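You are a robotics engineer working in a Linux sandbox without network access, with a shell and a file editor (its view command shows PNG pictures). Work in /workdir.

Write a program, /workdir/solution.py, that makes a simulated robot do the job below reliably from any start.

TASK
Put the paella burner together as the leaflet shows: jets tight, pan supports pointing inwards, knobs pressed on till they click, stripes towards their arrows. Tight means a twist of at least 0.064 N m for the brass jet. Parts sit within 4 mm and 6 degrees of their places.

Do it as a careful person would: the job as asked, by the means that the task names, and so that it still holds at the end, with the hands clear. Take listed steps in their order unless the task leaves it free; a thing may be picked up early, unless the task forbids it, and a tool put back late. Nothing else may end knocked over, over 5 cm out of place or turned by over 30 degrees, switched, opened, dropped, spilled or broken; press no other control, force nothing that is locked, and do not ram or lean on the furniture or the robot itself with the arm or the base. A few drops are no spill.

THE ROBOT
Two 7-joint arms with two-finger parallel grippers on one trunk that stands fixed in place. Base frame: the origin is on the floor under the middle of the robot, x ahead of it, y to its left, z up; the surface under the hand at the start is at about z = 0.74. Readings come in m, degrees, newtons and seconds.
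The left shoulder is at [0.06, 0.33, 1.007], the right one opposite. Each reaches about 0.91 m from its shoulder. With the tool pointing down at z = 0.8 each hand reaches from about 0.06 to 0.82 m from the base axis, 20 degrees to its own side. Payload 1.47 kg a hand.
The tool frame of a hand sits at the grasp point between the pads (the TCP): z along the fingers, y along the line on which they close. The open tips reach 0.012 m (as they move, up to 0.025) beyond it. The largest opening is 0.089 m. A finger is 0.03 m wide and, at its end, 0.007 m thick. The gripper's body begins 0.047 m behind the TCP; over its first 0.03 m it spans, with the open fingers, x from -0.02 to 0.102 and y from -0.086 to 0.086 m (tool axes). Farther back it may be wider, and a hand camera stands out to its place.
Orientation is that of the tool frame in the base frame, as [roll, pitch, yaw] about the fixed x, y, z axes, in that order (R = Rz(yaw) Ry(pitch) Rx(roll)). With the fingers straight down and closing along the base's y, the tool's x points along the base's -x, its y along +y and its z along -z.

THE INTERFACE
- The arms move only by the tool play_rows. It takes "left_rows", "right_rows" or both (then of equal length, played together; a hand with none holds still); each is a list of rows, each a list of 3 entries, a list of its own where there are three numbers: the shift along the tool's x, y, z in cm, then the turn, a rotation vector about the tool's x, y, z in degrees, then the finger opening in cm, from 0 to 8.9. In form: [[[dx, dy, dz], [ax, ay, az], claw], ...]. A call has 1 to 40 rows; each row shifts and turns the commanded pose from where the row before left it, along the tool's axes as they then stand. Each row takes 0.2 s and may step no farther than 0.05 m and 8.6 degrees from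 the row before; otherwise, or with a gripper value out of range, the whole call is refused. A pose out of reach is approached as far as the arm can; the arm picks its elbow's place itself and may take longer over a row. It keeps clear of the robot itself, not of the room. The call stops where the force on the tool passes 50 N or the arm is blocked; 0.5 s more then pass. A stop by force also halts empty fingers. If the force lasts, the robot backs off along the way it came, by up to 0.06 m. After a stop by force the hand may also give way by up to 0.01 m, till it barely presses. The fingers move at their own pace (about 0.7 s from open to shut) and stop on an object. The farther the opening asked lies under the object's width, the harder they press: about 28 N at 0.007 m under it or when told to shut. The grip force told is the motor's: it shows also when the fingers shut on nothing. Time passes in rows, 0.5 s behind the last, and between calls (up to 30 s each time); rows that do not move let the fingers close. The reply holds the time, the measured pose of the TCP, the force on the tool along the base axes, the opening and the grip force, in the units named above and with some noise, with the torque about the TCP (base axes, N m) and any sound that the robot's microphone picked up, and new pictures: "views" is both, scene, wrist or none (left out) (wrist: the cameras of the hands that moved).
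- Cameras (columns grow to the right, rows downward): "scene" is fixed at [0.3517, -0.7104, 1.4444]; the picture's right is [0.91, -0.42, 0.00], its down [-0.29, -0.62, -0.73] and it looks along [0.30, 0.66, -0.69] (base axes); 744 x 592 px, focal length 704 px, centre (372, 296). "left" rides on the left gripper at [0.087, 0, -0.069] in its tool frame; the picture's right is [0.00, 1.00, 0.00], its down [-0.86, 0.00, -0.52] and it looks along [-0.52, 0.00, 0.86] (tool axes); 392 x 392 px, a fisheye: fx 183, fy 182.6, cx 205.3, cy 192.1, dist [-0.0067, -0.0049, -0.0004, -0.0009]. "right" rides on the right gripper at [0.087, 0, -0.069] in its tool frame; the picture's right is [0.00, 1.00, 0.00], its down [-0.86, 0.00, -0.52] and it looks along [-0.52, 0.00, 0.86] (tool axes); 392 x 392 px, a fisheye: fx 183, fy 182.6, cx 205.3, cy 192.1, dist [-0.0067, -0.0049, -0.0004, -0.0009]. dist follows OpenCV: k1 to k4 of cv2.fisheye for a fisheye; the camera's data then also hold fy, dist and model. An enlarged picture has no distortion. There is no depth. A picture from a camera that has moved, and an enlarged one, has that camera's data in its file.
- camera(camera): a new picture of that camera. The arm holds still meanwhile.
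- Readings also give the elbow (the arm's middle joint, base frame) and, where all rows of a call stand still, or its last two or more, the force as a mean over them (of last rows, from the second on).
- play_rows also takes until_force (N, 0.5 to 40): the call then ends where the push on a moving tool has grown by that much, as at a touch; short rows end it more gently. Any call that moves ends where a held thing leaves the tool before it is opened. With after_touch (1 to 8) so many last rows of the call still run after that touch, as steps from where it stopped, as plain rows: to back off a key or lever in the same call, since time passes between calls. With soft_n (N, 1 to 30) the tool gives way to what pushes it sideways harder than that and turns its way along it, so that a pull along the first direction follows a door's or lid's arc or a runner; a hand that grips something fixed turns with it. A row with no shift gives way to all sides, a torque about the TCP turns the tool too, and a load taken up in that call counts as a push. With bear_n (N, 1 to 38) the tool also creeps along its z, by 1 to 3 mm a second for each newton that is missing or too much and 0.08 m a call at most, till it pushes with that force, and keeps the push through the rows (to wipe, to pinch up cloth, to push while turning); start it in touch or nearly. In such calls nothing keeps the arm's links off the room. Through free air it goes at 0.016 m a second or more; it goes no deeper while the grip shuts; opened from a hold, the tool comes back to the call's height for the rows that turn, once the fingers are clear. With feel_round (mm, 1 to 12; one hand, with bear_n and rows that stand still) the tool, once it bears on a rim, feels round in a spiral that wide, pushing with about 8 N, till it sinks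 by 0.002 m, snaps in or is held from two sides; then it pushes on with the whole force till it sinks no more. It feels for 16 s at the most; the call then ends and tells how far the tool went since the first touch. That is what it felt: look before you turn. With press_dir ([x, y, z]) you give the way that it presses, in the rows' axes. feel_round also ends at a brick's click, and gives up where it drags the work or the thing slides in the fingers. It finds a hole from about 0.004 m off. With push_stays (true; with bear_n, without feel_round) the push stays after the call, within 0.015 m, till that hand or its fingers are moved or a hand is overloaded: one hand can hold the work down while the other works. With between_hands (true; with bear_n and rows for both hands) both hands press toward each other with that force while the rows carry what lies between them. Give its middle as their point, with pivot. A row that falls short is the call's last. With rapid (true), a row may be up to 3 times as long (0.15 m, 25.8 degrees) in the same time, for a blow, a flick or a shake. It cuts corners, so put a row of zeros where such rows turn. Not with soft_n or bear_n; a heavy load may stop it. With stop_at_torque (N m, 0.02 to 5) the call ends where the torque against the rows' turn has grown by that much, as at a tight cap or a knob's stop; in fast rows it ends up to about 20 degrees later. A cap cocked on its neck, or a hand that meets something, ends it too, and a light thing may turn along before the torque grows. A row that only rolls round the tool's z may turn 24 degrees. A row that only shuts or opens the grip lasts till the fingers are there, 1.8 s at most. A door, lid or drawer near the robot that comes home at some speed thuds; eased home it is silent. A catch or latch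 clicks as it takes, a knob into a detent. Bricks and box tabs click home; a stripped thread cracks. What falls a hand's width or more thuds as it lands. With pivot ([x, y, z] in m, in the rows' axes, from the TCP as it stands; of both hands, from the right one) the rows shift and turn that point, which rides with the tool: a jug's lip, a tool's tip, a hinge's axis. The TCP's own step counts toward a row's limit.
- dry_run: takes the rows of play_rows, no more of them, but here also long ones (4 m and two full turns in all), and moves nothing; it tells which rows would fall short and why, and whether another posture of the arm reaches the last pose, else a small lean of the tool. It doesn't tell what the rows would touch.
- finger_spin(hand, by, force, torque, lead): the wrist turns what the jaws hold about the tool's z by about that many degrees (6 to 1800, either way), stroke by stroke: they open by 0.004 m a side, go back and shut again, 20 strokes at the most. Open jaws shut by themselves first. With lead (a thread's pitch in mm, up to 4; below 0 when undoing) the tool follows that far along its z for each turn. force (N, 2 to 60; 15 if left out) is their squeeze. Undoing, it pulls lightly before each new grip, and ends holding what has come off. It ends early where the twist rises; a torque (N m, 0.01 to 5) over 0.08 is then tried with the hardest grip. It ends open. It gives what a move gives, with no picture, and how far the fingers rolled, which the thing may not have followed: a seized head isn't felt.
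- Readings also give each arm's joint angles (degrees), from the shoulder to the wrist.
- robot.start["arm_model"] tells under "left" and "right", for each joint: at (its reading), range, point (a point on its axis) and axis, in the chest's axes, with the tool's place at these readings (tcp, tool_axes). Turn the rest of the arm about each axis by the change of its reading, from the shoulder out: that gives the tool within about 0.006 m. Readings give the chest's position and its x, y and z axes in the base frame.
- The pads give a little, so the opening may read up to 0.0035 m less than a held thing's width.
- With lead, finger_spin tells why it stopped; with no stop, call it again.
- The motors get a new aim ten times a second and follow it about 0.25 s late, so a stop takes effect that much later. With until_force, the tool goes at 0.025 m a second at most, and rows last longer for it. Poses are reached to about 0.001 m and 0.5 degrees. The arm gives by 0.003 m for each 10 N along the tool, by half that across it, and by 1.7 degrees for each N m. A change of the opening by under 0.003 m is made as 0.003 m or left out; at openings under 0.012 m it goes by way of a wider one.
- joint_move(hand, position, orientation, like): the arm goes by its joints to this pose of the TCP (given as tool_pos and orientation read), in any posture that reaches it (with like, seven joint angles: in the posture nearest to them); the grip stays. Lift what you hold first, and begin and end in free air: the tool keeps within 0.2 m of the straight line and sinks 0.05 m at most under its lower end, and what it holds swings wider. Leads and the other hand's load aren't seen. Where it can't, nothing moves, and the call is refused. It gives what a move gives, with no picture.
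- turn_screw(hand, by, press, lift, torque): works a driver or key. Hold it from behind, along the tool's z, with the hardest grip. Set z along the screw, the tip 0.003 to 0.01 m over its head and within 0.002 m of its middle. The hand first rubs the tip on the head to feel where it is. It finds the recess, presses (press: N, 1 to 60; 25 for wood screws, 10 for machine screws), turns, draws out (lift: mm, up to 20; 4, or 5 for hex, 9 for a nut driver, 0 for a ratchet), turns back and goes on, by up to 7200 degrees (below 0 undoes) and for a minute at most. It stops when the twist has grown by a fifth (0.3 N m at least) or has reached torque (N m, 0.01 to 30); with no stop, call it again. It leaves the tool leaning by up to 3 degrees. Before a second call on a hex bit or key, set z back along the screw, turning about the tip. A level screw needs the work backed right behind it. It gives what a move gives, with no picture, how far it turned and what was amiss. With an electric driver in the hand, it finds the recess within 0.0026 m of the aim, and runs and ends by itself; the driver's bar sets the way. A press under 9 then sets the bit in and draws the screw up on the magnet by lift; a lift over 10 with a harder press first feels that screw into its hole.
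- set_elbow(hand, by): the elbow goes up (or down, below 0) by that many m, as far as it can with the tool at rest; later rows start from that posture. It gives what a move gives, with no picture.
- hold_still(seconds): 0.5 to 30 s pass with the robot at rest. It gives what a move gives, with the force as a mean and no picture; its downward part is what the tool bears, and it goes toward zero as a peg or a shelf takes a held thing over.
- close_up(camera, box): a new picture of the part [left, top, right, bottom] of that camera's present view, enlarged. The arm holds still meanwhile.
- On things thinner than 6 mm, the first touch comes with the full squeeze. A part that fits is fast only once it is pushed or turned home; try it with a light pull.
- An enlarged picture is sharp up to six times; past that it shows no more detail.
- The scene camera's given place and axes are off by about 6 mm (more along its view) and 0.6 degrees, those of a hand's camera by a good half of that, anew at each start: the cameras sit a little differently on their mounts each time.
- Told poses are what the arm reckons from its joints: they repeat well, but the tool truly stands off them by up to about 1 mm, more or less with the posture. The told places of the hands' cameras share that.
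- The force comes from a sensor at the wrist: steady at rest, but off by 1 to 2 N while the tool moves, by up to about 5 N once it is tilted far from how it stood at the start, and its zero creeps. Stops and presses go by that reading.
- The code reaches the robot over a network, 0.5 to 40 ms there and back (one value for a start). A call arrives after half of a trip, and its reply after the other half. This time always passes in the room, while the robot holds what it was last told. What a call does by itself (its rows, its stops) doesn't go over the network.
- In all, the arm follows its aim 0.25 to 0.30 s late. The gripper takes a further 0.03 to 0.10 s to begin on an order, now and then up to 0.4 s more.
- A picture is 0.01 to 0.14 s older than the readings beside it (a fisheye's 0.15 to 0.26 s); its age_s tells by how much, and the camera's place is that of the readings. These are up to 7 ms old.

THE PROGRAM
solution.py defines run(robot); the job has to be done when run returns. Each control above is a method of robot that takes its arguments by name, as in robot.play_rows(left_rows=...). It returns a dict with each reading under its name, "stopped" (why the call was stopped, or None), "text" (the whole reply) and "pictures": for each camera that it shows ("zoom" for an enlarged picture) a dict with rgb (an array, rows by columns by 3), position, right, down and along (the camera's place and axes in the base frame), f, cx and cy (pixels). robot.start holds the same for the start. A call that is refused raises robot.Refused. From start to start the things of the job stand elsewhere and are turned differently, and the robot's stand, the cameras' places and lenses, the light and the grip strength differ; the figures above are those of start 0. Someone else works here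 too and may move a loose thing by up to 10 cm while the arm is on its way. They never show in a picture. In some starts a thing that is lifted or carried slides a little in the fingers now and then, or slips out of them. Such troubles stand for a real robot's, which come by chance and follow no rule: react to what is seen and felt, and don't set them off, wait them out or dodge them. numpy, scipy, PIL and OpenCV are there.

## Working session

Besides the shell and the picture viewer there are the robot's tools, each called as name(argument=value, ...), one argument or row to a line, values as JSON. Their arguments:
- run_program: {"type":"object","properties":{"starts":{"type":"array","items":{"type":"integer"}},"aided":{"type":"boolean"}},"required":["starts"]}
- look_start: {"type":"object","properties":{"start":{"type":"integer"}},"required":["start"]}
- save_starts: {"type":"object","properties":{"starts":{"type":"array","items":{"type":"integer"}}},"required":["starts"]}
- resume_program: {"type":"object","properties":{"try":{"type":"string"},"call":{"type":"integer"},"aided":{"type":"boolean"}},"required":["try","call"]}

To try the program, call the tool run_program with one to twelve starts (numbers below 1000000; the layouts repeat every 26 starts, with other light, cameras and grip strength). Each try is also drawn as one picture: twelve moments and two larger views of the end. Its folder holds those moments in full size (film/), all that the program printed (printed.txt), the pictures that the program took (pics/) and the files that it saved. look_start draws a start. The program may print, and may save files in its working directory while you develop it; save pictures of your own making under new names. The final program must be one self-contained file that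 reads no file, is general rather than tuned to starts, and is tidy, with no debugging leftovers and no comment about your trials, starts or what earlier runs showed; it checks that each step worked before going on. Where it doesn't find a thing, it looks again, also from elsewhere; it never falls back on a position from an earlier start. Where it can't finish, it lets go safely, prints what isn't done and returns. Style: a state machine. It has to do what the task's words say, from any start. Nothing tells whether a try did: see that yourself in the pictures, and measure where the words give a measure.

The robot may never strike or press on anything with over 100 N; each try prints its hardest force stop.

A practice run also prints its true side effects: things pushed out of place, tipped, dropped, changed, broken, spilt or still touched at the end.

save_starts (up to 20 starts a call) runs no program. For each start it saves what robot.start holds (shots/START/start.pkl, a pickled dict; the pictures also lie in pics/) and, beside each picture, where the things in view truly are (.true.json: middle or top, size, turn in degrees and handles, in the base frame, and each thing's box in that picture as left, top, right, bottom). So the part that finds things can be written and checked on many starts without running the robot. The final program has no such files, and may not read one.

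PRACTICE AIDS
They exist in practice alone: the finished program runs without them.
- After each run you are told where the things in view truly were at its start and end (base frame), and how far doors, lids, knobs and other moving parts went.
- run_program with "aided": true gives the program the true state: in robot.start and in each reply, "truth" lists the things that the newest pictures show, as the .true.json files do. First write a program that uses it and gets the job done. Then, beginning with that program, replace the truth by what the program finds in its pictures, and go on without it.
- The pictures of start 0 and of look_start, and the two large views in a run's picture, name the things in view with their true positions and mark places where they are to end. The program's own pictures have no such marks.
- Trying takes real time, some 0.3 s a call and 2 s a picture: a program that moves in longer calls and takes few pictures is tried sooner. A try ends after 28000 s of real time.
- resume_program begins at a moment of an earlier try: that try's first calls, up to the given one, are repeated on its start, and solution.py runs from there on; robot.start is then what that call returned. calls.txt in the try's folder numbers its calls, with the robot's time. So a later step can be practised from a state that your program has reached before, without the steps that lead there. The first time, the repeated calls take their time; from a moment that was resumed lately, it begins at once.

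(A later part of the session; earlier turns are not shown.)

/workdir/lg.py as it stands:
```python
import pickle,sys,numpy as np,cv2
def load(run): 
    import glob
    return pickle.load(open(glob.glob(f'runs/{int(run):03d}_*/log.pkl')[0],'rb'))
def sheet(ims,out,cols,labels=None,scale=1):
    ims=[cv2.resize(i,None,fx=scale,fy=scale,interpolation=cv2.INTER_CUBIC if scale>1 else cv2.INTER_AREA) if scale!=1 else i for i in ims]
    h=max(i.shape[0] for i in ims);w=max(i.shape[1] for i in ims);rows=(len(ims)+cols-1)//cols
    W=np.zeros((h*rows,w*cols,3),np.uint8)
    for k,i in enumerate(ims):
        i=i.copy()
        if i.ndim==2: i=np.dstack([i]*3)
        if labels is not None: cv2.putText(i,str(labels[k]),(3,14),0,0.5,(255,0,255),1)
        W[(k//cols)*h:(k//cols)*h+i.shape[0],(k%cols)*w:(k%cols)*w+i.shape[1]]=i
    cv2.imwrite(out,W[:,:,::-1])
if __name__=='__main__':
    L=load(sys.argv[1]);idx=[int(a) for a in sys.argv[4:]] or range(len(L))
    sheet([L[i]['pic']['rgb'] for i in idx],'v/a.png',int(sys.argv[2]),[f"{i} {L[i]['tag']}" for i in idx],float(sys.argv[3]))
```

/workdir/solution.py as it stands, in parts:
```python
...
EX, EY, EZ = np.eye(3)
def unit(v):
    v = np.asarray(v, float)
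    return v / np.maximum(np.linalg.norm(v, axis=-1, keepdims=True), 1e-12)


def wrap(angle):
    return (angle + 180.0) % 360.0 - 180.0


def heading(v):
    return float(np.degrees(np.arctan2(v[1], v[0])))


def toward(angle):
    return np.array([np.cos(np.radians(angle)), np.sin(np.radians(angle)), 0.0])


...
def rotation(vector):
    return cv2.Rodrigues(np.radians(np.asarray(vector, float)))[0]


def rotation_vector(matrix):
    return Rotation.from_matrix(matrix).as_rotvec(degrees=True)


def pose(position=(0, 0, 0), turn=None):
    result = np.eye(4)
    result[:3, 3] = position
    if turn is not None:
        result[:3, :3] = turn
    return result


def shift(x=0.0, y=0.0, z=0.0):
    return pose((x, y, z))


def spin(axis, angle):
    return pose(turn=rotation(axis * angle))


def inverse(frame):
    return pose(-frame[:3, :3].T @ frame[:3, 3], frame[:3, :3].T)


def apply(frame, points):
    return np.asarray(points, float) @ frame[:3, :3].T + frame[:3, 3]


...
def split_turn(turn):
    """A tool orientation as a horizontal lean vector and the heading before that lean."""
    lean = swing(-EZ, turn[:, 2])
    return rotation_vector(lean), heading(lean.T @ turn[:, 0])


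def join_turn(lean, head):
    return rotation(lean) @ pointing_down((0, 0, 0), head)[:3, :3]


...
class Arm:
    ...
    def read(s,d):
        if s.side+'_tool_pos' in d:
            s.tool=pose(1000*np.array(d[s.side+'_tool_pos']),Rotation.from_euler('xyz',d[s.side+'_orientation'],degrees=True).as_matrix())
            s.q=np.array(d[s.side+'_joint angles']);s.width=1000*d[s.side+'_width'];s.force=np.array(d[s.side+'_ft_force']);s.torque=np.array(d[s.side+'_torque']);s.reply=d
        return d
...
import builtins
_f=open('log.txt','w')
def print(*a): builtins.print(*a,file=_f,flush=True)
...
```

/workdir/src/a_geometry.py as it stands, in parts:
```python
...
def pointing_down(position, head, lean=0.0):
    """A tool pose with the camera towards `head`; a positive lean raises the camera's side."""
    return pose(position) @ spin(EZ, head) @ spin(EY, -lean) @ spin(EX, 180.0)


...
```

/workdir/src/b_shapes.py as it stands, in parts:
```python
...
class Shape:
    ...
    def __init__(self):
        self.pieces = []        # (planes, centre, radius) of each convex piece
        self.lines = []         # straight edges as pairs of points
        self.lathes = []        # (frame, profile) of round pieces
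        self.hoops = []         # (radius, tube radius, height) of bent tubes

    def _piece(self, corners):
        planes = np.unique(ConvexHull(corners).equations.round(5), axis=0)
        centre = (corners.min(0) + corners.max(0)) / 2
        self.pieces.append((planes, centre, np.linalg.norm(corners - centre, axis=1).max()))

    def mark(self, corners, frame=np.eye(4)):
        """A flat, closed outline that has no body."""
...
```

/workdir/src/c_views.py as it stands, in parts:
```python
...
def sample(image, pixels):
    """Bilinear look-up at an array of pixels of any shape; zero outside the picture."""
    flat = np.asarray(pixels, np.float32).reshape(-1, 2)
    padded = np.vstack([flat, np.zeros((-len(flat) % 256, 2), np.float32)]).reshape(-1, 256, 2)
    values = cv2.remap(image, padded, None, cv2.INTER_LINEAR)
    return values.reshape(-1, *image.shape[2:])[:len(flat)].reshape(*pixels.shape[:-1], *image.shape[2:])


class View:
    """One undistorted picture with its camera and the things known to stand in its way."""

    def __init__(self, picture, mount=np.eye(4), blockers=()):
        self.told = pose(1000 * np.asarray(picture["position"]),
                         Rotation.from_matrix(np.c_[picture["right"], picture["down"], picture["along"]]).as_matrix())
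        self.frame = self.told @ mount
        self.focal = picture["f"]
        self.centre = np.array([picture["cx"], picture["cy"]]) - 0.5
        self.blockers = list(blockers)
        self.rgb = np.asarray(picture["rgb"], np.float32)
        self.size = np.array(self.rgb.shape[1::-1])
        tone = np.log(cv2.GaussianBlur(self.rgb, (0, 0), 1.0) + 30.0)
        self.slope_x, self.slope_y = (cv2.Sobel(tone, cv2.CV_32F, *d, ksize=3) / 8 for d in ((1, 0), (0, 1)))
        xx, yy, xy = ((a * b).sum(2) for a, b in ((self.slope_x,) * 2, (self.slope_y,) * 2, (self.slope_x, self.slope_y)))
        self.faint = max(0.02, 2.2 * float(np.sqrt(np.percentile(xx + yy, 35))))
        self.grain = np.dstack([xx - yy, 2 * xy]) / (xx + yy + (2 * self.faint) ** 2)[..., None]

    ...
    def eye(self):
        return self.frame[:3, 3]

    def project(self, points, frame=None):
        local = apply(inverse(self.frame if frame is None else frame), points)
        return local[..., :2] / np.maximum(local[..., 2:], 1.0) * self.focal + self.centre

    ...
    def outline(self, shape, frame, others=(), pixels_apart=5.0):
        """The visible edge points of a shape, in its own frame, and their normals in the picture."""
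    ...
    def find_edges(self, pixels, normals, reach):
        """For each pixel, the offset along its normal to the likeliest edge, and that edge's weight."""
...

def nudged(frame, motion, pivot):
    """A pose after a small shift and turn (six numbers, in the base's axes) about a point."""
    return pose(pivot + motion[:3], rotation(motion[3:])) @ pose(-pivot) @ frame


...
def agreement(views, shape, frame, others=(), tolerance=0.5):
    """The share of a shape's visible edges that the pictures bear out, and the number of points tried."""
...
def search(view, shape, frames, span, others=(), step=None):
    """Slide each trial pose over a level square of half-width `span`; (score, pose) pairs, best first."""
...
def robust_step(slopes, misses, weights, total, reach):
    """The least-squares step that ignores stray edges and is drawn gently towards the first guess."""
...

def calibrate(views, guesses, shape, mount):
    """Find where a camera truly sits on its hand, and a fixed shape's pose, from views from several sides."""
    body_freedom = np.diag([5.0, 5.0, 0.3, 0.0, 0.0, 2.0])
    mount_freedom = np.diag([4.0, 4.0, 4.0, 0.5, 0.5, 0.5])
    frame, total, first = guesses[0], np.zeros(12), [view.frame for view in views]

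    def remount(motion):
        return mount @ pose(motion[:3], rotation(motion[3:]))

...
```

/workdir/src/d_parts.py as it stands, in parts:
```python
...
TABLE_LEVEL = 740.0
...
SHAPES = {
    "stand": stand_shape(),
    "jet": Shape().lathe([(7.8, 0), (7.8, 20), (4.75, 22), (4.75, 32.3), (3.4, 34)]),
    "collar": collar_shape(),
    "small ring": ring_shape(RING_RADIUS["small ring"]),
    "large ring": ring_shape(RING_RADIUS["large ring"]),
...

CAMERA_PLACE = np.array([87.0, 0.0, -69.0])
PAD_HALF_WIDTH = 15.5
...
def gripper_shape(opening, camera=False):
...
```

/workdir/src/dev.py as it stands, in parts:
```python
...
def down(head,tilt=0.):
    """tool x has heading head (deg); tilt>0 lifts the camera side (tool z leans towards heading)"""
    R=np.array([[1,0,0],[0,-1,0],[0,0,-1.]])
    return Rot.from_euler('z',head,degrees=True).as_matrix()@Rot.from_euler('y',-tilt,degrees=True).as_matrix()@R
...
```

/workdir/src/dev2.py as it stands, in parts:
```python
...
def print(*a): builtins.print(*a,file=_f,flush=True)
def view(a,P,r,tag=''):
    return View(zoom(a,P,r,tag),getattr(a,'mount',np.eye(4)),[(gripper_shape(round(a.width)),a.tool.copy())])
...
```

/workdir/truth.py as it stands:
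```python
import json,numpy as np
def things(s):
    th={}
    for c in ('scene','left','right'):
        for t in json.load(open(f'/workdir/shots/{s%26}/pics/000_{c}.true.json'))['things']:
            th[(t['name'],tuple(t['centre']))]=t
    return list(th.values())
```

View /workdir/v/a.png

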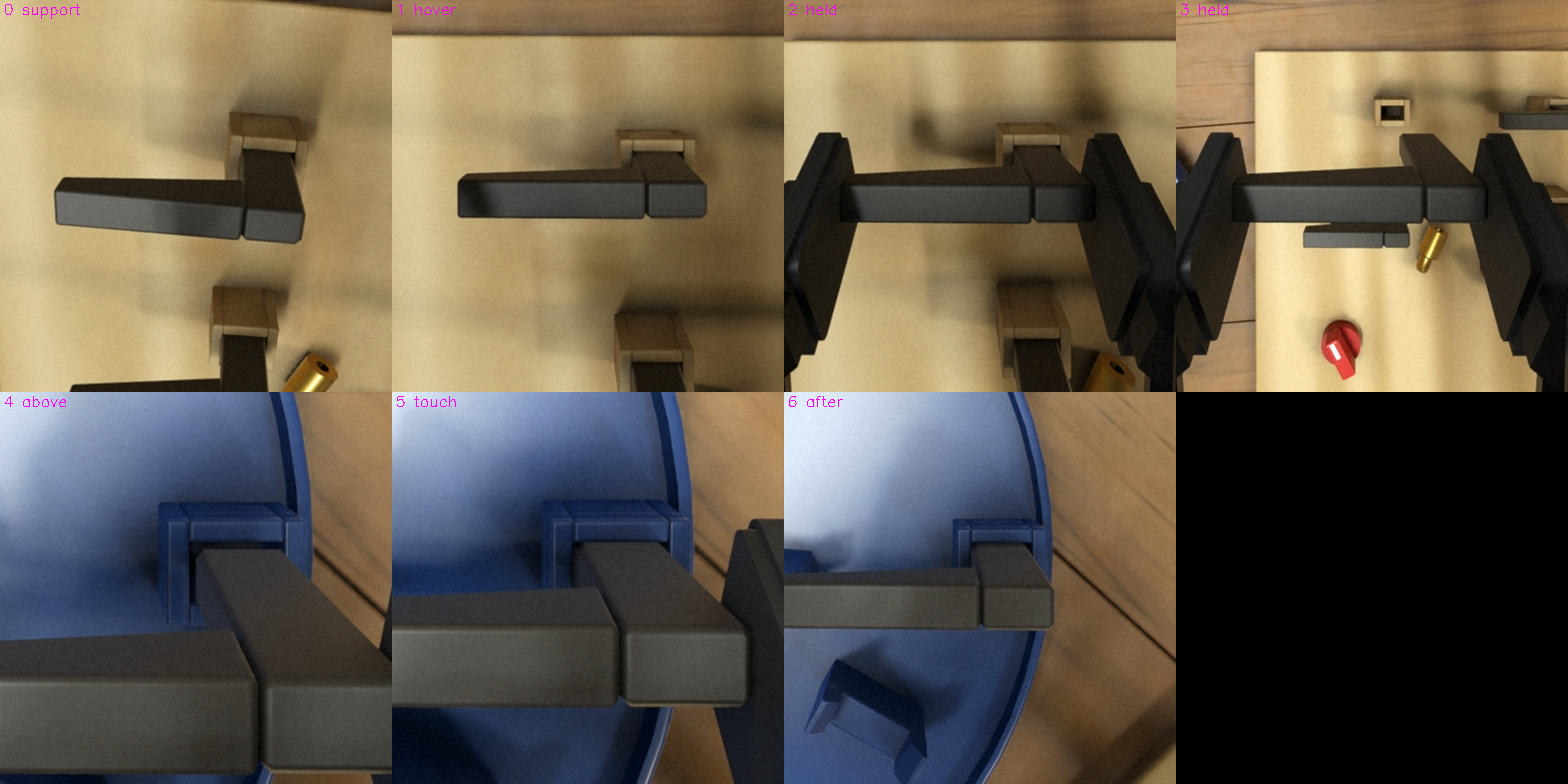

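```bash
cd /workdir
df -h /workdir | tail -1; du -sh runs shots; python3 -c "
import pickle,numpy as np
for s in range(0,26,3):
    d=pickle.load(open(f'shots/{s}/start.pkl','rb'));print(s,d['chest position'],d['left_tool_pos'],d['right_tool_pos'],d['left_joint angles'],d['right_joint angles'],d['left_orientation'])
print(d.keys());print(d['arm_model']['left']);print({k:v for k,v in d['pictures']['left'].items() if k!='rgb'})
from truth import *
for s in range(26):
    T=things(s);g=lambda n:np.array([t['centre'] for t in T if t['name']==n])*1000
    S=g('burner stand')[0]
    print(s,S[:2],[ (g(n)[0]-S)[:2].round().tolist() if len(g(n)) else None for n in ('support board','ring board','large burner ring','small burner ring')],len(T),sorted(set(t['name'] for t in T)-{'burner stand','air collar','large burner ring','small burner ring','pan support','brass jet','gas knob','ring board','support board'}))
"; ls runs/016_start25/pics | head -5; nproc
```

```text
/dev/vda        252G  1.7G   80G   3% /
193M	runs
85M	shots
0 [0.0, -0.0002, 1.0071] [0.4457, 0.1251, 0.9905] [0.402, -0.3143, 1.0751] [51.0, -7.7, -21.9, 120.8, -3.1, 66.3, -149.5] [59.2, -38.3, -39.9, 123.3, -23.4, 88.1, -153.4] [180.0, 0.0, -180.0]
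3 [-0.0001, -0.0, 1.0071] [0.4346, 0.1589, 0.9999] [0.426, -0.1805, 1.0524] [39.4, -12.5, -13.6, 124.3, -3.2, 67.9, -152.7] [83.2, -27.9, -49.0, 118.9, -21.0, 80.7, -139.0] [179.9, 0.0, -180.0]
6 [-0.0001, 0.0001, 1.007] [0.5644, 0.323, 1.0228] [0.4653, -0.6496, 1.0037] [-107.8, -26.2, 94.2, 100.4, 26.7, 78.8, 161.3] [-32.0, 7.7, -6.6, 101.7, 0.9, 70.6, 141.2] [-180.0, 0.0, -180.0]
9 [0.0, 0.0, 1.0069] [0.3972, 0.2382, 1.0535] [0.4573, -0.6591, 1.0308] [81.7, -43.4, -46.7, 125.1, -30.1, 88.0, -134.8] [-25.9, 7.5, -14.7, 97.6, 1.9, 75.2, 139.0] [179.9, 0.1, -179.9]
12 [0.0, 0.0, 1.0071] [0.4222, 0.189, 1.0481] [0.4193, -0.1958, 1.039] [38.9, -18.3, -15.1, 121.4, -4.8, 76.3, -154.3] [81.6, -31.2, -48.6, 122.7, -23.2, 80.0, -138.4] [180.0, 0.0, 180.0]
15 [0.0001, 0.0, 1.0071] [0.4289, 0.1743, 1.0719] [0.495, -0.3458, 1.0367] [73.4, -21.6, -41.7, 115.0, -14.3, 81.8, -143.9] [85.7, -37.2, -67.9, 112.5, -34.3, 84.6, -153.6] [180.0, -0.1, -179.8]
18 [0.0001, -0.0001, 1.007] [0.4324, 0.1648, 1.0185] [0.4193, -0.1969, 1.0754] [39.6, -14.0, -14.0, 122.6, -3.7, 71.0, -152.9] [80.9, -30.4, -46.4, 117.1, -21.5, 85.2, -139.3] [179.8, 0.1, 179.9]
21 [0.0001, 0.0, 1.0069] [0.3656, 0.1402, 1.0781] [0.3986, -0.2355, 1.0784] [61.3, -25.4, -23.1, 120.9, -9.7, 82.8, -138.5] [76.5, -38.0, -42.8, 121.0, -25.1, 89.1, -139.0] [180.0, 0.0, -180.0]
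24 [-0.0001, -0.0, 1.0068] [0.4381, 0.1489, 1.0683] [0.4218, -0.1891, 1.0691] [41.8, -11.9, -14.4, 112.5, -3.0, 79.2, -151.8] [82.0, -29.0, -47.2, 117.2, -21.1, 84.0, -139.2] [179.9, -0.1, -180.0]
dict_keys(['stopped', 'text', 'time', 'left_tool_pos', 'left_orientation', 'left_ft_force', 'left_torque', 'left_width', 'left_gripper_force', 'left_joint angles', 'left_elbow', 'right_tool_pos', 'right_orientation', 'right_ft_force', 'right_torque', 'right_width', 'right_gripper_force', 'right_joint angles', 'right_elbow', 'chest position', 'chest axes', 'pictures', 'arm_model'])
{'at': [41.76, -11.94, -14.35, 112.52, -3.02, 79.2, -151.78], 'range': [[-175.0, 175.0], [-116.0, 118.0], [-175.0, 175.0], [-3.0, 181.0], [-175.0, 175.0], [-95.0, 178.0], [-175.0, 175.0]], 'point': [[0.06, 0.33, 0.0], [0.06, 0.33, 0.0], [0.0148, 0.3704, 0.2867], [0.0606, 0.3469, 0.2972], [0.3716, 0.1843, 0.3082], [0.3716, 0.1843, 0.3082], [0.4384, 0.1484, 0.211]], 'axis': [[0.0, 0.0, -1.0], [0.666, 0.746, 0.0], [0.1543, -0.1378, -0.9784], [0.4643, 0.8842, -0.0513], [-0.8647, 0.4651, 0.1897], [0.4737, 0.8807, 0.0005], [0.0018, -0.0015, 1.0]], 'slides': [False, False, False, False, False, False, False], 'tcp': [0.4381, 0.1486, 0.0612], 'tool_axes': [[-1.0, 0.0009, 0.0018], [0.0009, 1.0, 0.0015], [-0.0018, 0.0015, -1.0]]}
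{'position': array([0.3508, 0.1479, 1.1385]), 'right': array([2.0e-04, 1.0e+00, 1.5e-03]), 'down': array([ 0.8557, -0.0009,  0.5174]), 'along': array([ 0.5174,  0.0012, -0.8557]), 'f': 183.0, 'cx': 205.3, 'cy': 192.1, 'fy': 182.6, 'dist': array([-0.0067, -0.0049, -0.0004, -0.0009]), 'model': 'fisheye', 'age_s': 0.192}
0 [657. -33.] [[-62.0, -297.0], [-17.0, 312.0], [15.0, 439.0], [52.0, 245.0]] 15 []
1 [698. -12.] [[-22.0, -311.0], [-13.0, 310.0], [38.0, 316.0], [30.0, 312.0]] 15 []
2 [688. 117.] [None, None, [53.0, 307.0], [54.0, 307.0]] 13 []
3 [613. 122.] [[-38.0, -298.0], [-43.0, 319.0], [-2.0, 306.0], [45.0, 365.0]] 15 []
4 [649. -18.] [[-30.0, -311.0], [-30.0, 325.0], [27.0, 345.0], [41.0, 338.0]] 15 []
5 [581.  30.] [[16.0, -301.0], [-10.0, 334.0], [32.0, 337.0], [32.0, 337.0]] 15 []
6 [605. 130.] [None, [45.0, 346.0], [87.0, 341.0], [88.0, 341.0]] 14 []
7 [700. -23.] [[-25.0, -300.0], [1.0, 306.0], [42.0, 326.0], [43.0, 310.0]] 15 []
8 [566.  82.] [None, [9.0, 295.0], [51.0, 319.0], [52.0, 295.0]] 14 []
9 [710. 122.] [None, None, [-13.0, 449.0], [42.0, 341.0]] 13 []
10 [686. 121.] [None, None, [50.0, 330.0], [64.0, 338.0]] 13 []
11 [713. -23.] [[-34.0, -304.0], [-38.0, 302.0], [4.0, 302.0], [5.0, 302.0]] 15 []
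12 [654.  78.] [[-39.0, -320.0], [-31.0, 322.0], [26.0, 343.0], [11.0, 329.0]] 15 []
13 [611.  85.] [[-17.0, -301.0], None, [18.0, 309.0], [19.0, 309.0]] 14 []
14 [657. 128.] [None, [15.0, 318.0], [128.0, 449.0], [108.0, 268.0]] 14 []
15 [661.  22.] [[-69.0, -305.0], [-31.0, 312.0], [5.0, 337.0], [11.0, 314.0]] 15 []
16 [707. 124.] [None, None, [39.0, 291.0], [39.0, 291.0]] 13 []
17 [693.  84.] [None, None, [39.0, 348.0], [39.0, 348.0]] 13 []
18 [700.  77.] [[-25.0, -300.0], [-25.0, 300.0], [-53.0, 502.0], [59.0, 276.0]] 15 []
19 [622. 123.] [None, [-19.0, 338.0], [17.0, 327.0], [23.0, 341.0]] 14 []
20 [711.  74.] [[-51.0, -300.0], [-44.0, 304.0], [13.0, 293.0], [-1.0, 307.0]] 15 []
21 [645.  73.] [[26.0, -327.0], None, [90.0, 305.0], [95.0, 323.0]] 14 []
22 [637. -25.] [[-12.0, -298.0], [-29.0, 317.0], [-6.0, 335.0], [13.0, 316.0]] 15 []
23 [644.  75.] [None, [-31.0, 316.0], [11.0, 320.0], [12.0, 320.0]] 14 []
24 [607.  77.] [[-19.0, -299.0], None, [32.0, 353.0], [32.0, 353.0]] 14 []
25 [571. -20.] [[-6.0, -311.0], [4.0, 326.0], [63.0, 340.0], [47.0, 325.0]] 15 []
155_scene.json
155_scene.png
157_scene.json
157_scene.png
159_scene.json
2
```

```bash
cd /workdir && mkdir -p old && cp src/*.py old/ && python3 - <<'EOF'
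import re
s=open('src/c_views.py').read()
a=s.index('    def __init__(self, picture, mount');b=s.index('        tone = np.log')
s=s[:a]+'''    def __init__(self, rgb, frame, focal, centre, blockers=()):
        self.rgb, self.frame, self.focal = np.asarray(rgb, np.float32), frame, focal
        self.centre, self.size = np.asarray(centre, float), np.array(self.rgb.shape[1::-1])
        self.blockers = list(blockers)
'''+s[b:]
s=s.replace('''def nudged(frame, motion, pivot):''','''def stitch(views, focal=520.0, size=680):
    """Join views taken from one place into a single one that looks straight down."""
    frame = pose(views[0].eye, np.c_[-EY, -EX, -EZ])
    centre = np.full(2, (size - 1) / 2)
    grid = np.dstack([*np.meshgrid(*((np.arange(size) - centre[0]) / focal,) * 2), np.ones((size, size))])
    total, weights = np.zeros((size, size, 3)), np.zeros((size, size, 1))
    for view in views:
        pixels = view.project(apply(frame, 300.0 * grid))
        inside = np.clip(pixels, 0, view.size - 1)
        weight = np.minimum(inside, view.size - 1 - inside).min(2).clip(0, 12)
        weight = (weight + 0.01 / (1 + np.abs(pixels - inside).sum(2)))[..., None]
        total, weights = total + weight * sample(view.rgb, inside), weights + weight
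    return View(total / weights, frame, focal, centre, views[0].blockers)


def nudged(frame, motion, pivot):''')
a=s.index('def calibrate(')
s=s[:a]+'''def calibrate(views, guesses, shape):
    """Find a fixed shape's pose and the error in the camera's mounting, from views from several sides."""
    body_freedom = np.diag([5.0, 5.0, 0.3, 0.0, 0.0, 2.0])
    mount_freedom = np.diag([4.0, 4.0, 4.0, 0.5, 0.5, 0.5])
    frame, mount, total, told = guesses[0], np.eye(4), np.zeros(12), [view.frame for view in views]

    def remount(motion):
        return mount @ pose(motion[:3], rotation(motion[3:]))

    for round_, reach in enumerate((12.0, 6.0, 2.0, 1.2, 0.8, 0.6, 0.5)):
        slopes, misses, weights = [], [], []
        for view, guess, camera in zip(views, guesses, told):
            points, normals = view.outline(shape, frame)
            world, scale = apply(frame, points), view.scale(frame[:3, 3])
            pixels = view.project(world)
            if round_ < 2:
                found = ((view.project(apply(guess, points), camera) - pixels) * normals).sum(1)
                weight = np.ones(len(found))
            else:
                found, weight = view.find_edges(pixels, normals, max(1.5, reach * scale))
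            moved = [view.project(apply(nudged(frame, 0.01 * m, frame[:3, 3]), points)) for m in body_freedom]
            moved += [view.project(world, camera @ remount(0.01 * m)) for m in mount_freedom]
            slopes.append(np.stack([((m - pixels) * normals).sum(1) * 100 / scale for m in moved], 1))
            misses.append(found / scale)
            weights.append(weight)
        step = robust_step(np.vstack(slopes), np.concatenate(misses), np.concatenate(weights), total, reach)
        total += step
        frame, mount = nudged(frame, step[:6] @ body_freedom, frame[:3, 3]), remount(step[6:] @ mount_freedom)
        for view, camera in zip(views, told):
            view.frame = camera @ mount
    return frame, mount
'''
open('src/c_views.py','w').write(s)
EOF
cat > src/e_arm.py <<'EOF'


# ----------------------------------------------------------------------------------------------
# The arms.
# ----------------------------------------------------------------------------------------------

WIDE_OPEN = 88.0
CLEAR_LEVEL = TABLE_LEVEL + 115.0       # what stays above this level passes over everything in the kit
UPPER_ARM, FOREARM, WRIST_OFFSET, HAND_LENGTH = 351.1, 297.7, 76.0, 247.0
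FULL_STRETCH, FULL_TWIST = 640.0, 145.0


class Blocked(Exception):
    """A move through free air did not get to its end."""


class Arm:
    """One arm with its gripper and camera. Its poses are in a frame that both arms share."""

    def __init__(self, robot, side):
        self.robot, self.side, self.sign = robot, side, 1 if side == "left" else -1
        self.shoulder = 1000 * np.array(robot.start["chest position"]) + (60.0, 330.0 * self.sign, 0.0)
        self.lens = robot.start["pictures"][side]
        self.mount = np.eye(4)          # from the camera's told pose to its true one
        self.bias = np.zeros(3)         # from what this arm reckons to the shared frame
        self.opening = WIDE_OPEN        # as ordered; `width` is as measured
        self.reply = robot.start

    # Readings

    @property
    def tool(self):
        turn = Rotation.from_euler("xyz", self.reply[self.side + "_orientation"], degrees=True).as_matrix()
        return pose(1000 * np.array(self.reply[self.side + "_tool_pos"]) + self.bias, turn)

    @property
    def width(self):
        return 1000 * self.reply[self.side + "_width"]

    # Reach

    def bearing(self, position):
        return heading(position - self.shoulder)

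    def strain(self, tools):
        """For many tool poses, with the elbow up: the stretch to the wrist, and its twist and sideways bend."""
        along, camera = tools[:, :3, 2], tools[:, :3, 0]
        hub = tools[:, :3, 3] - HAND_LENGTH * along - self.shoulder
        level = unit(np.cross(EZ, hub))
        out = unit(np.cross(along, level))
        for _ in range(4):
            wrist = hub - WRIST_OFFSET * out
            stretch = np.linalg.norm(wrist, axis=1, keepdims=True)
            cosine = (UPPER_ARM ** 2 + stretch ** 2 - FOREARM ** 2) / (2 * UPPER_ARM * stretch)
            dip = np.arccos(cosine.clip(-1, 1)) + np.radians(12.7)
            forearm = unit(wrist) * np.cos(dip) - np.cross(unit(wrist), level) * np.sin(dip)
            hinge = np.cross(forearm, along)
            hinge = unit(hinge * np.sign((hinge * level).sum(1, keepdims=True)) + 0.3 * level)
            out = unit(np.cross(along, hinge))
        twist = np.degrees(np.arctan2((np.cross(camera, out) * along).sum(1), (out * camera).sum(1)))
        return stretch[:, 0], twist, np.degrees(np.arccos((hinge * level).sum(1).clip(-1, 1)))

    def reaches(self, tools):
        stretch, twist, _ = self.strain(tools)
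        return (stretch < FULL_STRETCH) & (np.abs(twist) < FULL_TWIST)

    # Moves

    def play(self, poses, **options):
        """Run through poses, one a row, until the robot stops the call."""
        steps = [inverse(a) @ b for a, b in zip([self.tool, *poses], poses)]
        rows = [[(step[:3, 3] / 10).tolist(), rotation_vector(step[:3, :3]).tolist(), self.opening / 10]
                for step in steps]
        for first in range(0, len(rows), 40):
            self.reply = self.robot.play_rows(**{self.side + "_rows": rows[first:first + 40]}, **options)
            if self.reply["stopped"]:
                break
        return self.reply["stopped"]

    def leg(self, start, goal, pace=45.0, unwind=False):
        """Poses along a straight line, eased in and out. `unwind` turns the way that spares the last joint."""
        (lean, head), (goal_lean, goal_head) = split_turn(start[:3, :3]), split_turn(goal[:3, :3])
        turn = wrap(goal_head - head)
        if unwind:
            bearing, goal_bearing = self.bearing(start[:3, 3]), self.bearing(goal[:3, 3])
            twist = self.sign * self.reply[self.side + "_joint angles"][6]
            wanted = wrap(goal_head - goal_bearing) - twist + goal_bearing - bearing
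            turn += 360 * round((wanted - turn) / 360)
        way = goal[:3, 3] - start[:3, 3]
        rows = max(np.linalg.norm(way) / pace, (np.linalg.norm(goal_lean - lean) + abs(turn)) / 8.4)
        shares = np.cumsum([0.4] + [1.0] * int(np.ceil(rows - 0.8)) + [0.4])
        return [pose(start[:3, 3] + k * way, join_turn(lean + k * (goal_lean - lean), head + k * turn))
                for k in shares / shares[-1]]

    def move(self, *legs):
        poses = [step for leg in legs for step in leg]
        stopped = self.play(poses + poses[-1:] * 2)
        if stopped or np.linalg.norm(self.tool[:3, 3] - poses[-1][:3, 3]) > 6.0:
            raise Blocked(f"the {self.side} arm did not get where it was sent: {stopped or 'it fell short'}")

    def go(self, goal, pace=45.0):
        self.move(self.leg(self.tool, goal, pace))

    def travel(self, goal, load=np.zeros((0, 3))):
        """Go to a pose by way of the free air above the kit. `load` outlines what is held, in the tool frame."""
        start, body = self.tool, np.vstack([gripper_shape(round(self.opening), True).corners, load])
        across = self.leg(start, goal, unwind=True)
        level = CLEAR_LEVEL - min((body @ step[2, :3]).min() for step in [start, *across])
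        above_start, above_goal = (shift(z=max(0.0, level - end[2, 3])) @ end for end in (start, goal))
        legs = [(start, above_start), (above_start, above_goal, 45.0, True), (above_goal, goal)]
        self.move(*(self.leg(*leg) for leg in legs if not np.allclose(leg[0], leg[1], atol=1e-3)))

    def grip(self, opening):
        self.opening = float(opening)
        self.play([self.tool])

    # Pictures

    def look(self, point, radius):
        """An enlarged picture of a ball round a point."""
        camera = self.tool @ CAMERA
        x, y, z = (apply(inverse(camera), point) + radius * np.array([EX, -EX, EY, -EY])).T
        off_axis = np.arctan2(np.hypot(x, y), z) / np.maximum(np.hypot(x, y), 1e-6)
        pixels = np.c_[x, y] * off_axis[:, None] * self.lens["f"] + (self.lens["cx"], self.lens["cy"])
        size = self.lens["rgb"].shape[0]
        box = np.r_[pixels.min(0).clip(0, size - 20), pixels.max(0).clip(20, size)]
        picture = self.robot.close_up(camera=self.side, box=box.round().tolist())["pictures"]["zoom"]
        axes = Rotation.from_matrix(np.c_[picture["right"], picture["down"], picture["along"]]).as_matrix()
        frame = pose(1000 * np.asarray(picture["position"]) + self.bias, axes) @ self.mount
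        return View(picture["rgb"], frame, picture["f"], (picture["cx"] - 0.5, picture["cy"] - 0.5),
                    [(gripper_shape(round(self.width)), self.tool)])

    def overview(self, x, y):
        """A picture from high above a place, looking straight down."""
        self.opening = WIDE_OPEN
        tool = pointing_down((0, 0, 0), 0.0, 12.0)
        self.travel(pose((x, y, TABLE_LEVEL + 350.0) - apply(tool, CAMERA[:3, 3])) @ tool)
        return stitch([self.look((x + dx, y + dy, TABLE_LEVEL), 125.0) for dx in (-105, 105) for dy in (-105, 105)])

    def viewpoint(self, point, side_angle, distance=180.0):
        """A pose in reach that looks at a point, with the camera turned so far from the arm's line; or None."""
        bearing = self.bearing(point)
        for lean in (0.0, 12.0, 24.0, 36.0):
            turn = join_turn(toward(bearing - 90.0) * lean, bearing + side_angle)
            tool = pose(point - turn @ (CAMERA[:3, 3] + distance * unit((-0.4, 0.0, 0.9))), turn)
            if self.reaches(np.array([tool, shift(z=40.0) @ tool])).all():
                return tool
        return None

    def park(self):
        """Wait high at the arm's own side, in a plain posture with the elbow up."""
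        goal = pointing_down(self.shoulder + (330.0, 70.0 * self.sign, 0.0), 0.0)
        if np.linalg.norm(self.tool[:3, 3] - goal[:3, 3]) > 10.0:
            self.travel(goal)
EOF
python3 - <<'EOF'
s=open('/workdir/src/d_parts.py').read()
s=s.replace("CAMERA_PLACE = np.array([87.0, 0.0, -69.0])","CAMERA = shift(87.0, 0.0, -69.0) @ spin(EY, -31.1) @ spin(EZ, 90.0)")
open('/workdir/src/d_parts.py','w').write(s)
s=open('/workdir/src/b_shapes.py').read()
s=s.replace("""        self.lines = []  ""","""        self.corners = np.zeros((0, 3))
        self.lines = []  """)
s=s.replace("""np.linalg.norm(corners - centre, axis=1).max()))
""","""np.linalg.norm(corners - centre, axis=1).max()))
        self.corners = np.vstack([self.corners, corners])
""")
open('/workdir/src/b_shapes.py','w').write(s)
EOF
cat > src/z_rec.py <<'EOF'

import pickle,builtins,time as _time,traceback
np.set_printoptions(precision=2,suppress=True,linewidth=170)
_f=open('log.txt','w')
def log(*a): builtins.print(*a,file=_f,flush=True)
def _pack(d):
    d=dict(d)
    if d.get('pictures'): d['pictures']={k:{**p,'rgb':cv2.imencode('.png',np.asarray(p['rgb']))[1]} for k,p in d['pictures'].items()}
    return d
class Recorder:
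    def __init__(s,robot):
        s._r=robot;s.start=robot.start;s.Refused=robot.Refused;s._o=open('calls.pkl','wb');pickle.dump(('start',{},_pack(robot.start)),s._o);s.n=0
    def __getattr__(s,name):
        def call(**k):
            try: d=getattr(s._r,name)(**k)
            except s._r.Refused as e:
                pickle.dump((name,k,str(e)),s._o);log('REFUSED',name,e);raise
            s.n+=1;pickle.dump((name,k,_pack(d)),s._o);s._o.flush()
            side=k.get('hand') or ('left' if 'left_rows' in k else 'right' if 'right_rows' in k else None)
            if side and side+'_tool_pos' in d:
                ex=' | '.join(l for l in d['text'].split('\n') if not l.startswith(('time','left_','right_','chest','left joints','right joints')))
                ex=ex.replace("the commanded pose now lies on the row's line, as far along as the tool got",'').replace('the force on the tool changed by as much as was asked','TOUCH')
                log(f"  #{s.n} {d['time']:.0f}s {side[0]} {name[:4]}{len(k.get(side+'_rows',[]))}",{a:(np.round(b,2).tolist()) for a,b in k.items() if 'rows' not in a and a!='hand'} or '',
                    (1000*np.array(d[side+'_tool_pos'])).round(1),'q',np.round(d[side+'_joint angles']).astype(int),f"w{1000*d[side+'_width']:.1f} f",d[side+'_ft_force'],ex)
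            return d
        return call
EOF
cat > /tmp/e.py <<'EOF'
def run(robot):
    robot=Recorder(robot);L,R=Arm(robot,'left'),Arm(robot,'right');out={}
    def keep(tag,v): out.setdefault(tag,[]).append(dict(rgb=v.rgb.round().astype(np.uint8),frame=v.frame,focal=v.focal,centre=v.centre,tool=v.blockers[0][1]))
    try:
        R.park();L.park()
        v=L.overview(600,50);keep('centre',v)
        t=[t for t in robot.start['truth'] if t['name']=='burner stand'] or [t for t in robot.camera(camera='left')['truth'] if t['name']=='burner stand']
        t=t[0];S=pose([t['centre'][0]*1000,t['centre'][1]*1000,740])@spin(EZ,t['yaw']+90)@shift(x=23)
        for a in (L,R):
            V=[];G=[]
            for ang,x,dist in ((-115,-105,190),(-40,-70,220),(20,-110,160),(115,-105,190)):
                P=apply(S,[x,0,25]);a.travel(a.viewpoint(P,ang,dist));v=a.look(P,85);V.append(v);keep('cal'+a.side,v)
                G.append(search(v,SHAPES['stand'],[S@spin(EZ,d) for d in (-1,0,1)],9,step=.75)[0][1])
            F,a.mount=calibrate(V,G,SHAPES['stand'])
            log('cal',F[:3,3]-S[:3,3],heading(F[:3,0])-heading(S[:3,0]),a.mount[:3,3],rotation_vector(a.mount[:3,:3]),[round(agreement([v],SHAPES['stand'],F)[0],2) for v in V])
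            out['S'+a.side]=F;out['mount'+a.side]=a.mount
            if a is R: a.bias=out['Sleft'][:3,3]-F[:3,3]
            for dx in (-105,35): keep(a.side,a.overview(min(S[0,3]+dx,760),S[1,3]+a.sign*325))
            out['truth'+a.side]=robot.camera(camera=a.side)['truth']
            a.park()
    finally: pickle.dump(out,open('survey.pkl','wb'))
EOF
cat src/[a-e]_*.py src/z_rec.py /tmp/e.py > solution.py; python3 - <<'EOF'
exec(open('/workdir/solution.py').read().replace("open('log.txt','w')","open('/tmp/log.txt','w')"))
print(CAMERA)
import pickle
class Rb: start=pickle.load(open('/workdir/shots/0/start.pkl','rb'))
R=Arm(Rb,'right');L=Arm(Rb,'left')
for a,p,h,l in ((R,(618,-294,821),-95,0),(R,(668,-104,831),-48,0),(R,(684.6,-278,826.8),-4,30),(R,(652,-92,837),42,30),(L,(558,-20,835),-93,0),(L,(574,305,823),-91.6,0),(R,(600,-100,780),22,58)):
    print(a.strain(pointing_down(p,h,l)[None]))
for d in (700,710,720,730): print(d,R.strain(np.array([pointing_down((60+d,-330,z),0) for z in (780,880,940)]))[0])
print(R.viewpoint(np.array([630,124,765.]),115),R.viewpoint(np.array([660,124,765.]),-40,220))
EOF
```

```text
[[  0.    -0.86  -0.52  87.  ]
 [  1.     0.     0.     0.  ]
 [  0.    -0.52   0.86 -69.  ]
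 [  0.     0.     0.     1.  ]]
(array([487.]), array([-98.71]), array([0.]))
(array([577.09]), array([-68.41]), array([0.]))
(array([439.79]), array([-20.46]), array([11.02]))
(array([458.99]), array([41.31]), array([19.96]))
(array([537.82]), array([-57.92]), array([0.]))
(array([443.09]), array([-88.84]), array([0.]))
(array([373.66]), array([-0.08]), array([1.33]))
700 [624.32 635.41 649.42]
710 [634.31 645.24 659.03]
720 [644.31 655.07 668.66]
730 [654.3  664.9  678.29]
[[ -0.89   0.43   0.16 626.81]
 [  0.45   0.88   0.13 105.36]
 [ -0.09   0.19  -0.98 859.62]
 [  0.     0.     0.     1.  ]] [[  0.99  -0.04   0.17 640.43]
 [ -0.06  -0.99   0.13 107.29]
 [  0.16  -0.13  -0.98 894.53]
 [  0.     0.     0.     1.  ]]
```

run_program(
  starts=[6,16],
  aided=true,
)

```text
start 6: the program ran to its end; ended at 66 s after 47 calls; force stops 0; side effects: none; picture: runs/017_start6/film.png
truly, at the start (base frame, m): burner stand middle [0.605, 0.13, 0.768], turned -89.0 degrees; air collar middle [0.52, 0.492, 0.762], turned 86.0 degrees; large burner ring middle [0.692, 0.471, 0.759], turned -98.0 degrees; air collar middle [0.563, 0.496, 0.762], turned -177.0 degrees; small burner ring middle [0.693, 0.471, 0.759], turned -98.0 degrees; pan support middle [0.74, -0.118, 0.788], turned -90.0 degrees; pan support middle [0.67, -0.118, 0.788], turned -90.0 degrees; pan support middle [0.74, -0.238, 0.788], turned -90.0 degrees; pan support middle [0.67, -0.238, 0.788], turned -90.0 degrees; brass jet middle [0.776, -0.17, 0.758], turned -161.0 degrees; gas knob middle [0.505, -0.235, 0.762], turned -94.0 degrees; brass jet middle [0.774, -0.133, 0.758], turned -126.0 degrees; gas knob middle [0.62, -0.136, 0.762], turned -103.0 degrees; ring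 board middle [0.65, 0.476, 0.745], turned -98.0 degrees
truly, at the end (base frame, m): burner stand middle [0.605, 0.13, 0.768], turned -89.0 degrees; air collar middle [0.52, 0.492, 0.762], turned 86.0 degrees; large burner ring middle [0.692, 0.471, 0.759], turned -98.0 degrees; air collar middle [0.563, 0.496, 0.762], turned -177.0 degrees; small burner ring middle [0.693, 0.471, 0.759], turned -98.0 degrees; pan support middle [0.74, -0.118, 0.788], turned -90.0 degrees; pan support middle [0.67, -0.118, 0.788], turned -90.0 degrees; pan support middle [0.74, -0.238, 0.788], turned -90.0 degrees; pan support middle [0.67, -0.238, 0.788], turned -90.0 degrees; brass jet middle [0.776, -0.17, 0.758], turned -161.0 degrees; gas knob middle [0.505, -0.235, 0.762], turned -94.0 degrees; brass jet middle [0.774, -0.133, 0.758], turned -126.0 degrees; gas knob middle [0.62, -0.136, 0.762], turned -103.0 degrees; ring board middle [0.65, 0.476, 0.745], turned -98.0 degrees; support board middle [0.625, -0.173, 0.76], turned -90.0 degrees

start 16: the program ran to its end; ended at 68 s after 47 calls; force stops 0; side effects: none; picture: runs/017_start16/film.png
truly, at the start (base frame, m): burner stand middle [0.707, 0.124, 0.768], turned -89.0 degrees; air collar middle [0.637, 0.55, 0.762], turned 141.0 degrees; large burner ring middle [0.746, 0.415, 0.759], turned -90.0 degrees; air collar middle [0.521, 0.421, 0.751], turned -90.0 degrees; small burner ring middle [0.746, 0.415, 0.759], turned -90.0 degrees; pan support middle [0.79, -0.118, 0.788], turned -90.0 degrees; pan support middle [0.72, -0.118, 0.788], turned -90.0 degrees; pan support middle [0.79, -0.238, 0.788], turned -90.0 degrees; pan support middle [0.72, -0.238, 0.788], turned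 -90.0 degrees; brass jet middle [0.604, -0.215, 0.758], turned -2.0 degrees; gas knob middle [0.574, -0.119, 0.762], turned -121.0 degrees; brass jet middle [0.518, -0.102, 0.758], turned -27.0 degrees; gas knob middle [0.65, -0.229, 0.762], turned 24.0 degrees
truly, at the end (base frame, m): burner stand middle [0.707, 0.124, 0.768], turned -89.0 degrees; air collar middle [0.637, 0.55, 0.762], turned 141.0 degrees; large burner ring middle [0.746, 0.415, 0.759], turned -90.0 degrees; air collar middle [0.521, 0.421, 0.751], turned -90.0 degrees; small burner ring middle [0.746, 0.415, 0.759], turned -90.0 degrees; pan support middle [0.79, -0.118, 0.788], turned -90.0 degrees; pan support middle [0.72, -0.118, 0.788], turned -90.0 degrees; pan support middle [0.79, -0.238, 0.788], turned -90.0 degrees; pan support middle [0.72, -0.238, 0.788], turned -90.0 degrees; brass jet middle [0.604, -0.215, 0.758], turned -2.0 degrees; gas knob middle [0.574, -0.119, 0.762], turned -121.0 degrees; brass jet middle [0.518, -0.102, 0.758], turned -27.0 degrees; gas knob middle [0.65, -0.229, 0.762], turned 24.0 degrees; ring board middle [0.704, 0.415, 0.745], turned -90.0 degrees
```

```bash
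cd /workdir; for d in runs/017* runs/018*; do sed 's/  */ /g; s/\[ /[/g; s/ \]/]/g' $d/log.txt | cut -c1-200; done
```

```text
 #1 6s r play25 [389.5 -400.2 1007.] q [13 -30 -21 136 -11 72 -2] w88.8 f [0.1, -0.3, -0.1] 
 #2 11s l play25 [390.3 400. 1006.8] q [8 -28 -17 136 -8 72 -4] w88.8 f [0.0, -0.1, -0.1] 
 #3 14s l play12 [530. 50.3 1005.7] q [23 6 10 107 -9 58 38] w88.8 f [-0.1, 0.1, -0.1] 
 #8 20s l play23 [632.1 129. 869.4] q [4 33 19 90 -12 59 -109] w88.8 f [-0.1, -0.1, 0.0] 
 #10 23s l play13 [661.5 120.8 896.7] q [15 36 6 78 -4 66 -38] w88.8 f [-0.2, -0.1, -0.1] 
 #12 26s l play13 [596.9 122.9 842.8] q [24 28 -3 100 2 52 19] w88.8 f [0.0, 0.1, -0.1] 
 #14 30s l play17 [626.7 113.2 869.5] q [36 33 -19 90 11 59 109] w88.8 f [-0.1, 0.1, -0.1] 
cal [0.67 -0.96 -0.01] 0.6353168903866053 [0.99 -0.29 -2.27] [-0.27 -0.56 0.09] [0.81, 0.76, 0.91, 0.81]
 #16 35s l play18 [553.2 449.8 1004.8] q [12 -3 -26 117 2 54 -15] w88.8 f [0.1, -0.1, -0.3] 
 #21 37s l play7 [690.1 448.9 1004.3] q [9 26 -26 83 16 63 -20] w88.8 f [-0.1, 0.1, -0.1] 
 #27 40s l play10 [389.7 400.1 1007.5] q [15 -30 -22 136 -11 73 -1] w88.8 f [0.0, 0.0, -0.2] 
 #28 45s r play19 [605.9 119. 870.4] q [38 44 1 74 -1 50 116] w88.8 f [0.0, -0.2, -0.4] 
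 #30 48s r play15 [640.5 106.4 893.8] q [29 49 14 62 -12 59 45] w88.8 f [0.2, -0.4, -0.3] 
 #32 52s r play14 [609.4 103.9 843.3] q [28 59 22 51 -20 74 -13] w88.8 f [0.2, -0.4, 0.2] 
 #34 56s r play20 [616.5 104.6 867.7] q [14 50 37 72 -33 56 -99] w88.8 f [0.2, -0.3, 0.1] 
cal [-1.3 2.21 -0.01] 0.8402525981512339 [0.48 2.83 3.94] [-0.03 0.11 -0.07] [0.75, 0.81, 0.84, 0.77]
 #36 62s r play25 [551.7 -197.9 1003.5] q [-5 -2 21 117 -3 54 18] w88.8 f [0.0, -0.1, -0.3] 
 #41 65s r play7 [687.7 -197.8 1004.8] q [-2 25 19 83 -12 62 19] w88.8 f [0.2, -0.3, -0.4] 
 #47 68s r play12 [387.8 -396.7 1008.] q [-19 -28 6 137 3 71 -15] w88.8 f [0.1, 0.0, -0.3] 
 #1 6s r play25 [390.8 -399.8 1008.5] q [-6 -27 -5 136 -2 71 -10] w88.8 f [0.0, 0.2, 0.3] 
 #2 11s l play25 [390.5 400.6 1007.8] q [-42 -31 25 136 13 73 -24] w88.8 f [-0.1, 0.1, -0.1] 
 #3 14s l play12 [528.4 49.6 1003.8] q [-31 16 71 106 -25 62 49] w88.8 f [0.0, 0.0, -0.1] 
 #8 20s l play24 [529.5 135.6 869.7] q [-44 48 81 113 -53 69 -81] w88.8 f [-0.1, 0.2, 0.1] 
 #10 23s l play13 [559.4 127.3 897.2] q [-35 37 70 105 -38 66 -14] w88.8 f [-0.1, 0.0, 0.1] 
 #12 27s l play13 [495.7 129.5 841.5] q [-35 25 63 123 -30 49 42] w88.8 f [-0.1, 0.2, 0.1] 
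 #14 31s l play17 [523.5 118.9 869.8] q [-18 20 46 116 -18 52 129] w88.8 f [-0.1, 0.3, 0.1] 
cal [-0.63 0.74 0.] 0.025689680750044408 [-1.32 -3.84 -1.53] [-0.17 -0.12 -0.32] [0.81, 0.82, 0.93, 0.84]
 #16 35s l play18 [452.5 455.8 1004.8] q [-34 -21 12 135 11 55 -27] w88.8 f [0.1, -0.1, -0.3] 
 #21 38s l play7 [592.6 454.7 1004.4] q [-31 5 18 108 1 55 -14] w88.8 f [0.0, 0.0, 0.0] 
 #27 40s l play8 [390. 400.6 1007.4] q [-32 -29 17 136 9 72 -20] w88.8 f [0.2, 0.0, 0.1] 
 #28 44s r play16 [518.1 138. 870.6] q [32 44 22 72 -16 67 124] w88.8 f [0.0, 0.0, 0.5] 
 #30 47s r play12 [559.6 129.2 897.1] q [25 52 33 58 -26 77 51] w88.8 f [-0.1, 0.1, 0.4] 
 #32 50s r play13 [509.3 108.7 842.9] q [12 47 45 83 -35 64 -1] w88.8 f [-0.1, -0.1, 0.6] 
 #34 54s r play17 [532.1 125.6 869.6] q [11 58 59 69 -48 77 -94] w88.8 f [-0.1, 0.2, 0.4] 
cal [0.29 -1.01 0.01] -0.1027416776632557 [-1.26 -2.38 0.53] [0.16 -0.12 0.01] [0.83, 0.86, 0.86, 0.82]
 #36 60s r play26 [452.3 -196.4 1004.9] q [-37 -33 49 133 26 60 -1] w88.8 f [-0.2, 0.0, 0.1] 
 #41 63s r play7 [592.9 -195.7 1004.9] q [-50 15 72 107 -22 58 30] w88.8 f [-0.2, 0.3, 0.2] 
 #47 66s r play10 [390.9 -402.3 1005.9] q [-54 -34 34 136 19 74 -30] w88.8 f [-0.1, 0.1, 0.6] sed: can't read runs/018*/log.txt: No such file or directory
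```

```bash
cd /workdir && cat > sv.py <<'EOF'
import glob,pickle,sys,numpy as np
from lg import sheet
def survey(s): return pickle.load(open(sorted(glob.glob(f'/workdir/runs/*_start{s}/survey.pkl'))[-1],'rb'))
if __name__=='__main__':
    ims=[];lab=[]
    for s in sys.argv[3:]:
        d=survey(s)
        for k in ('centre','left','right'):
            for v in d[k]: ims.append(v['rgb']);lab.append(f'{s} {k}')
    sheet(ims,'v/a.png',int(sys.argv[1]),lab,float(sys.argv[2]))
EOF
python3 sv.py 3 0.8 6
```

```text
(no output)
```

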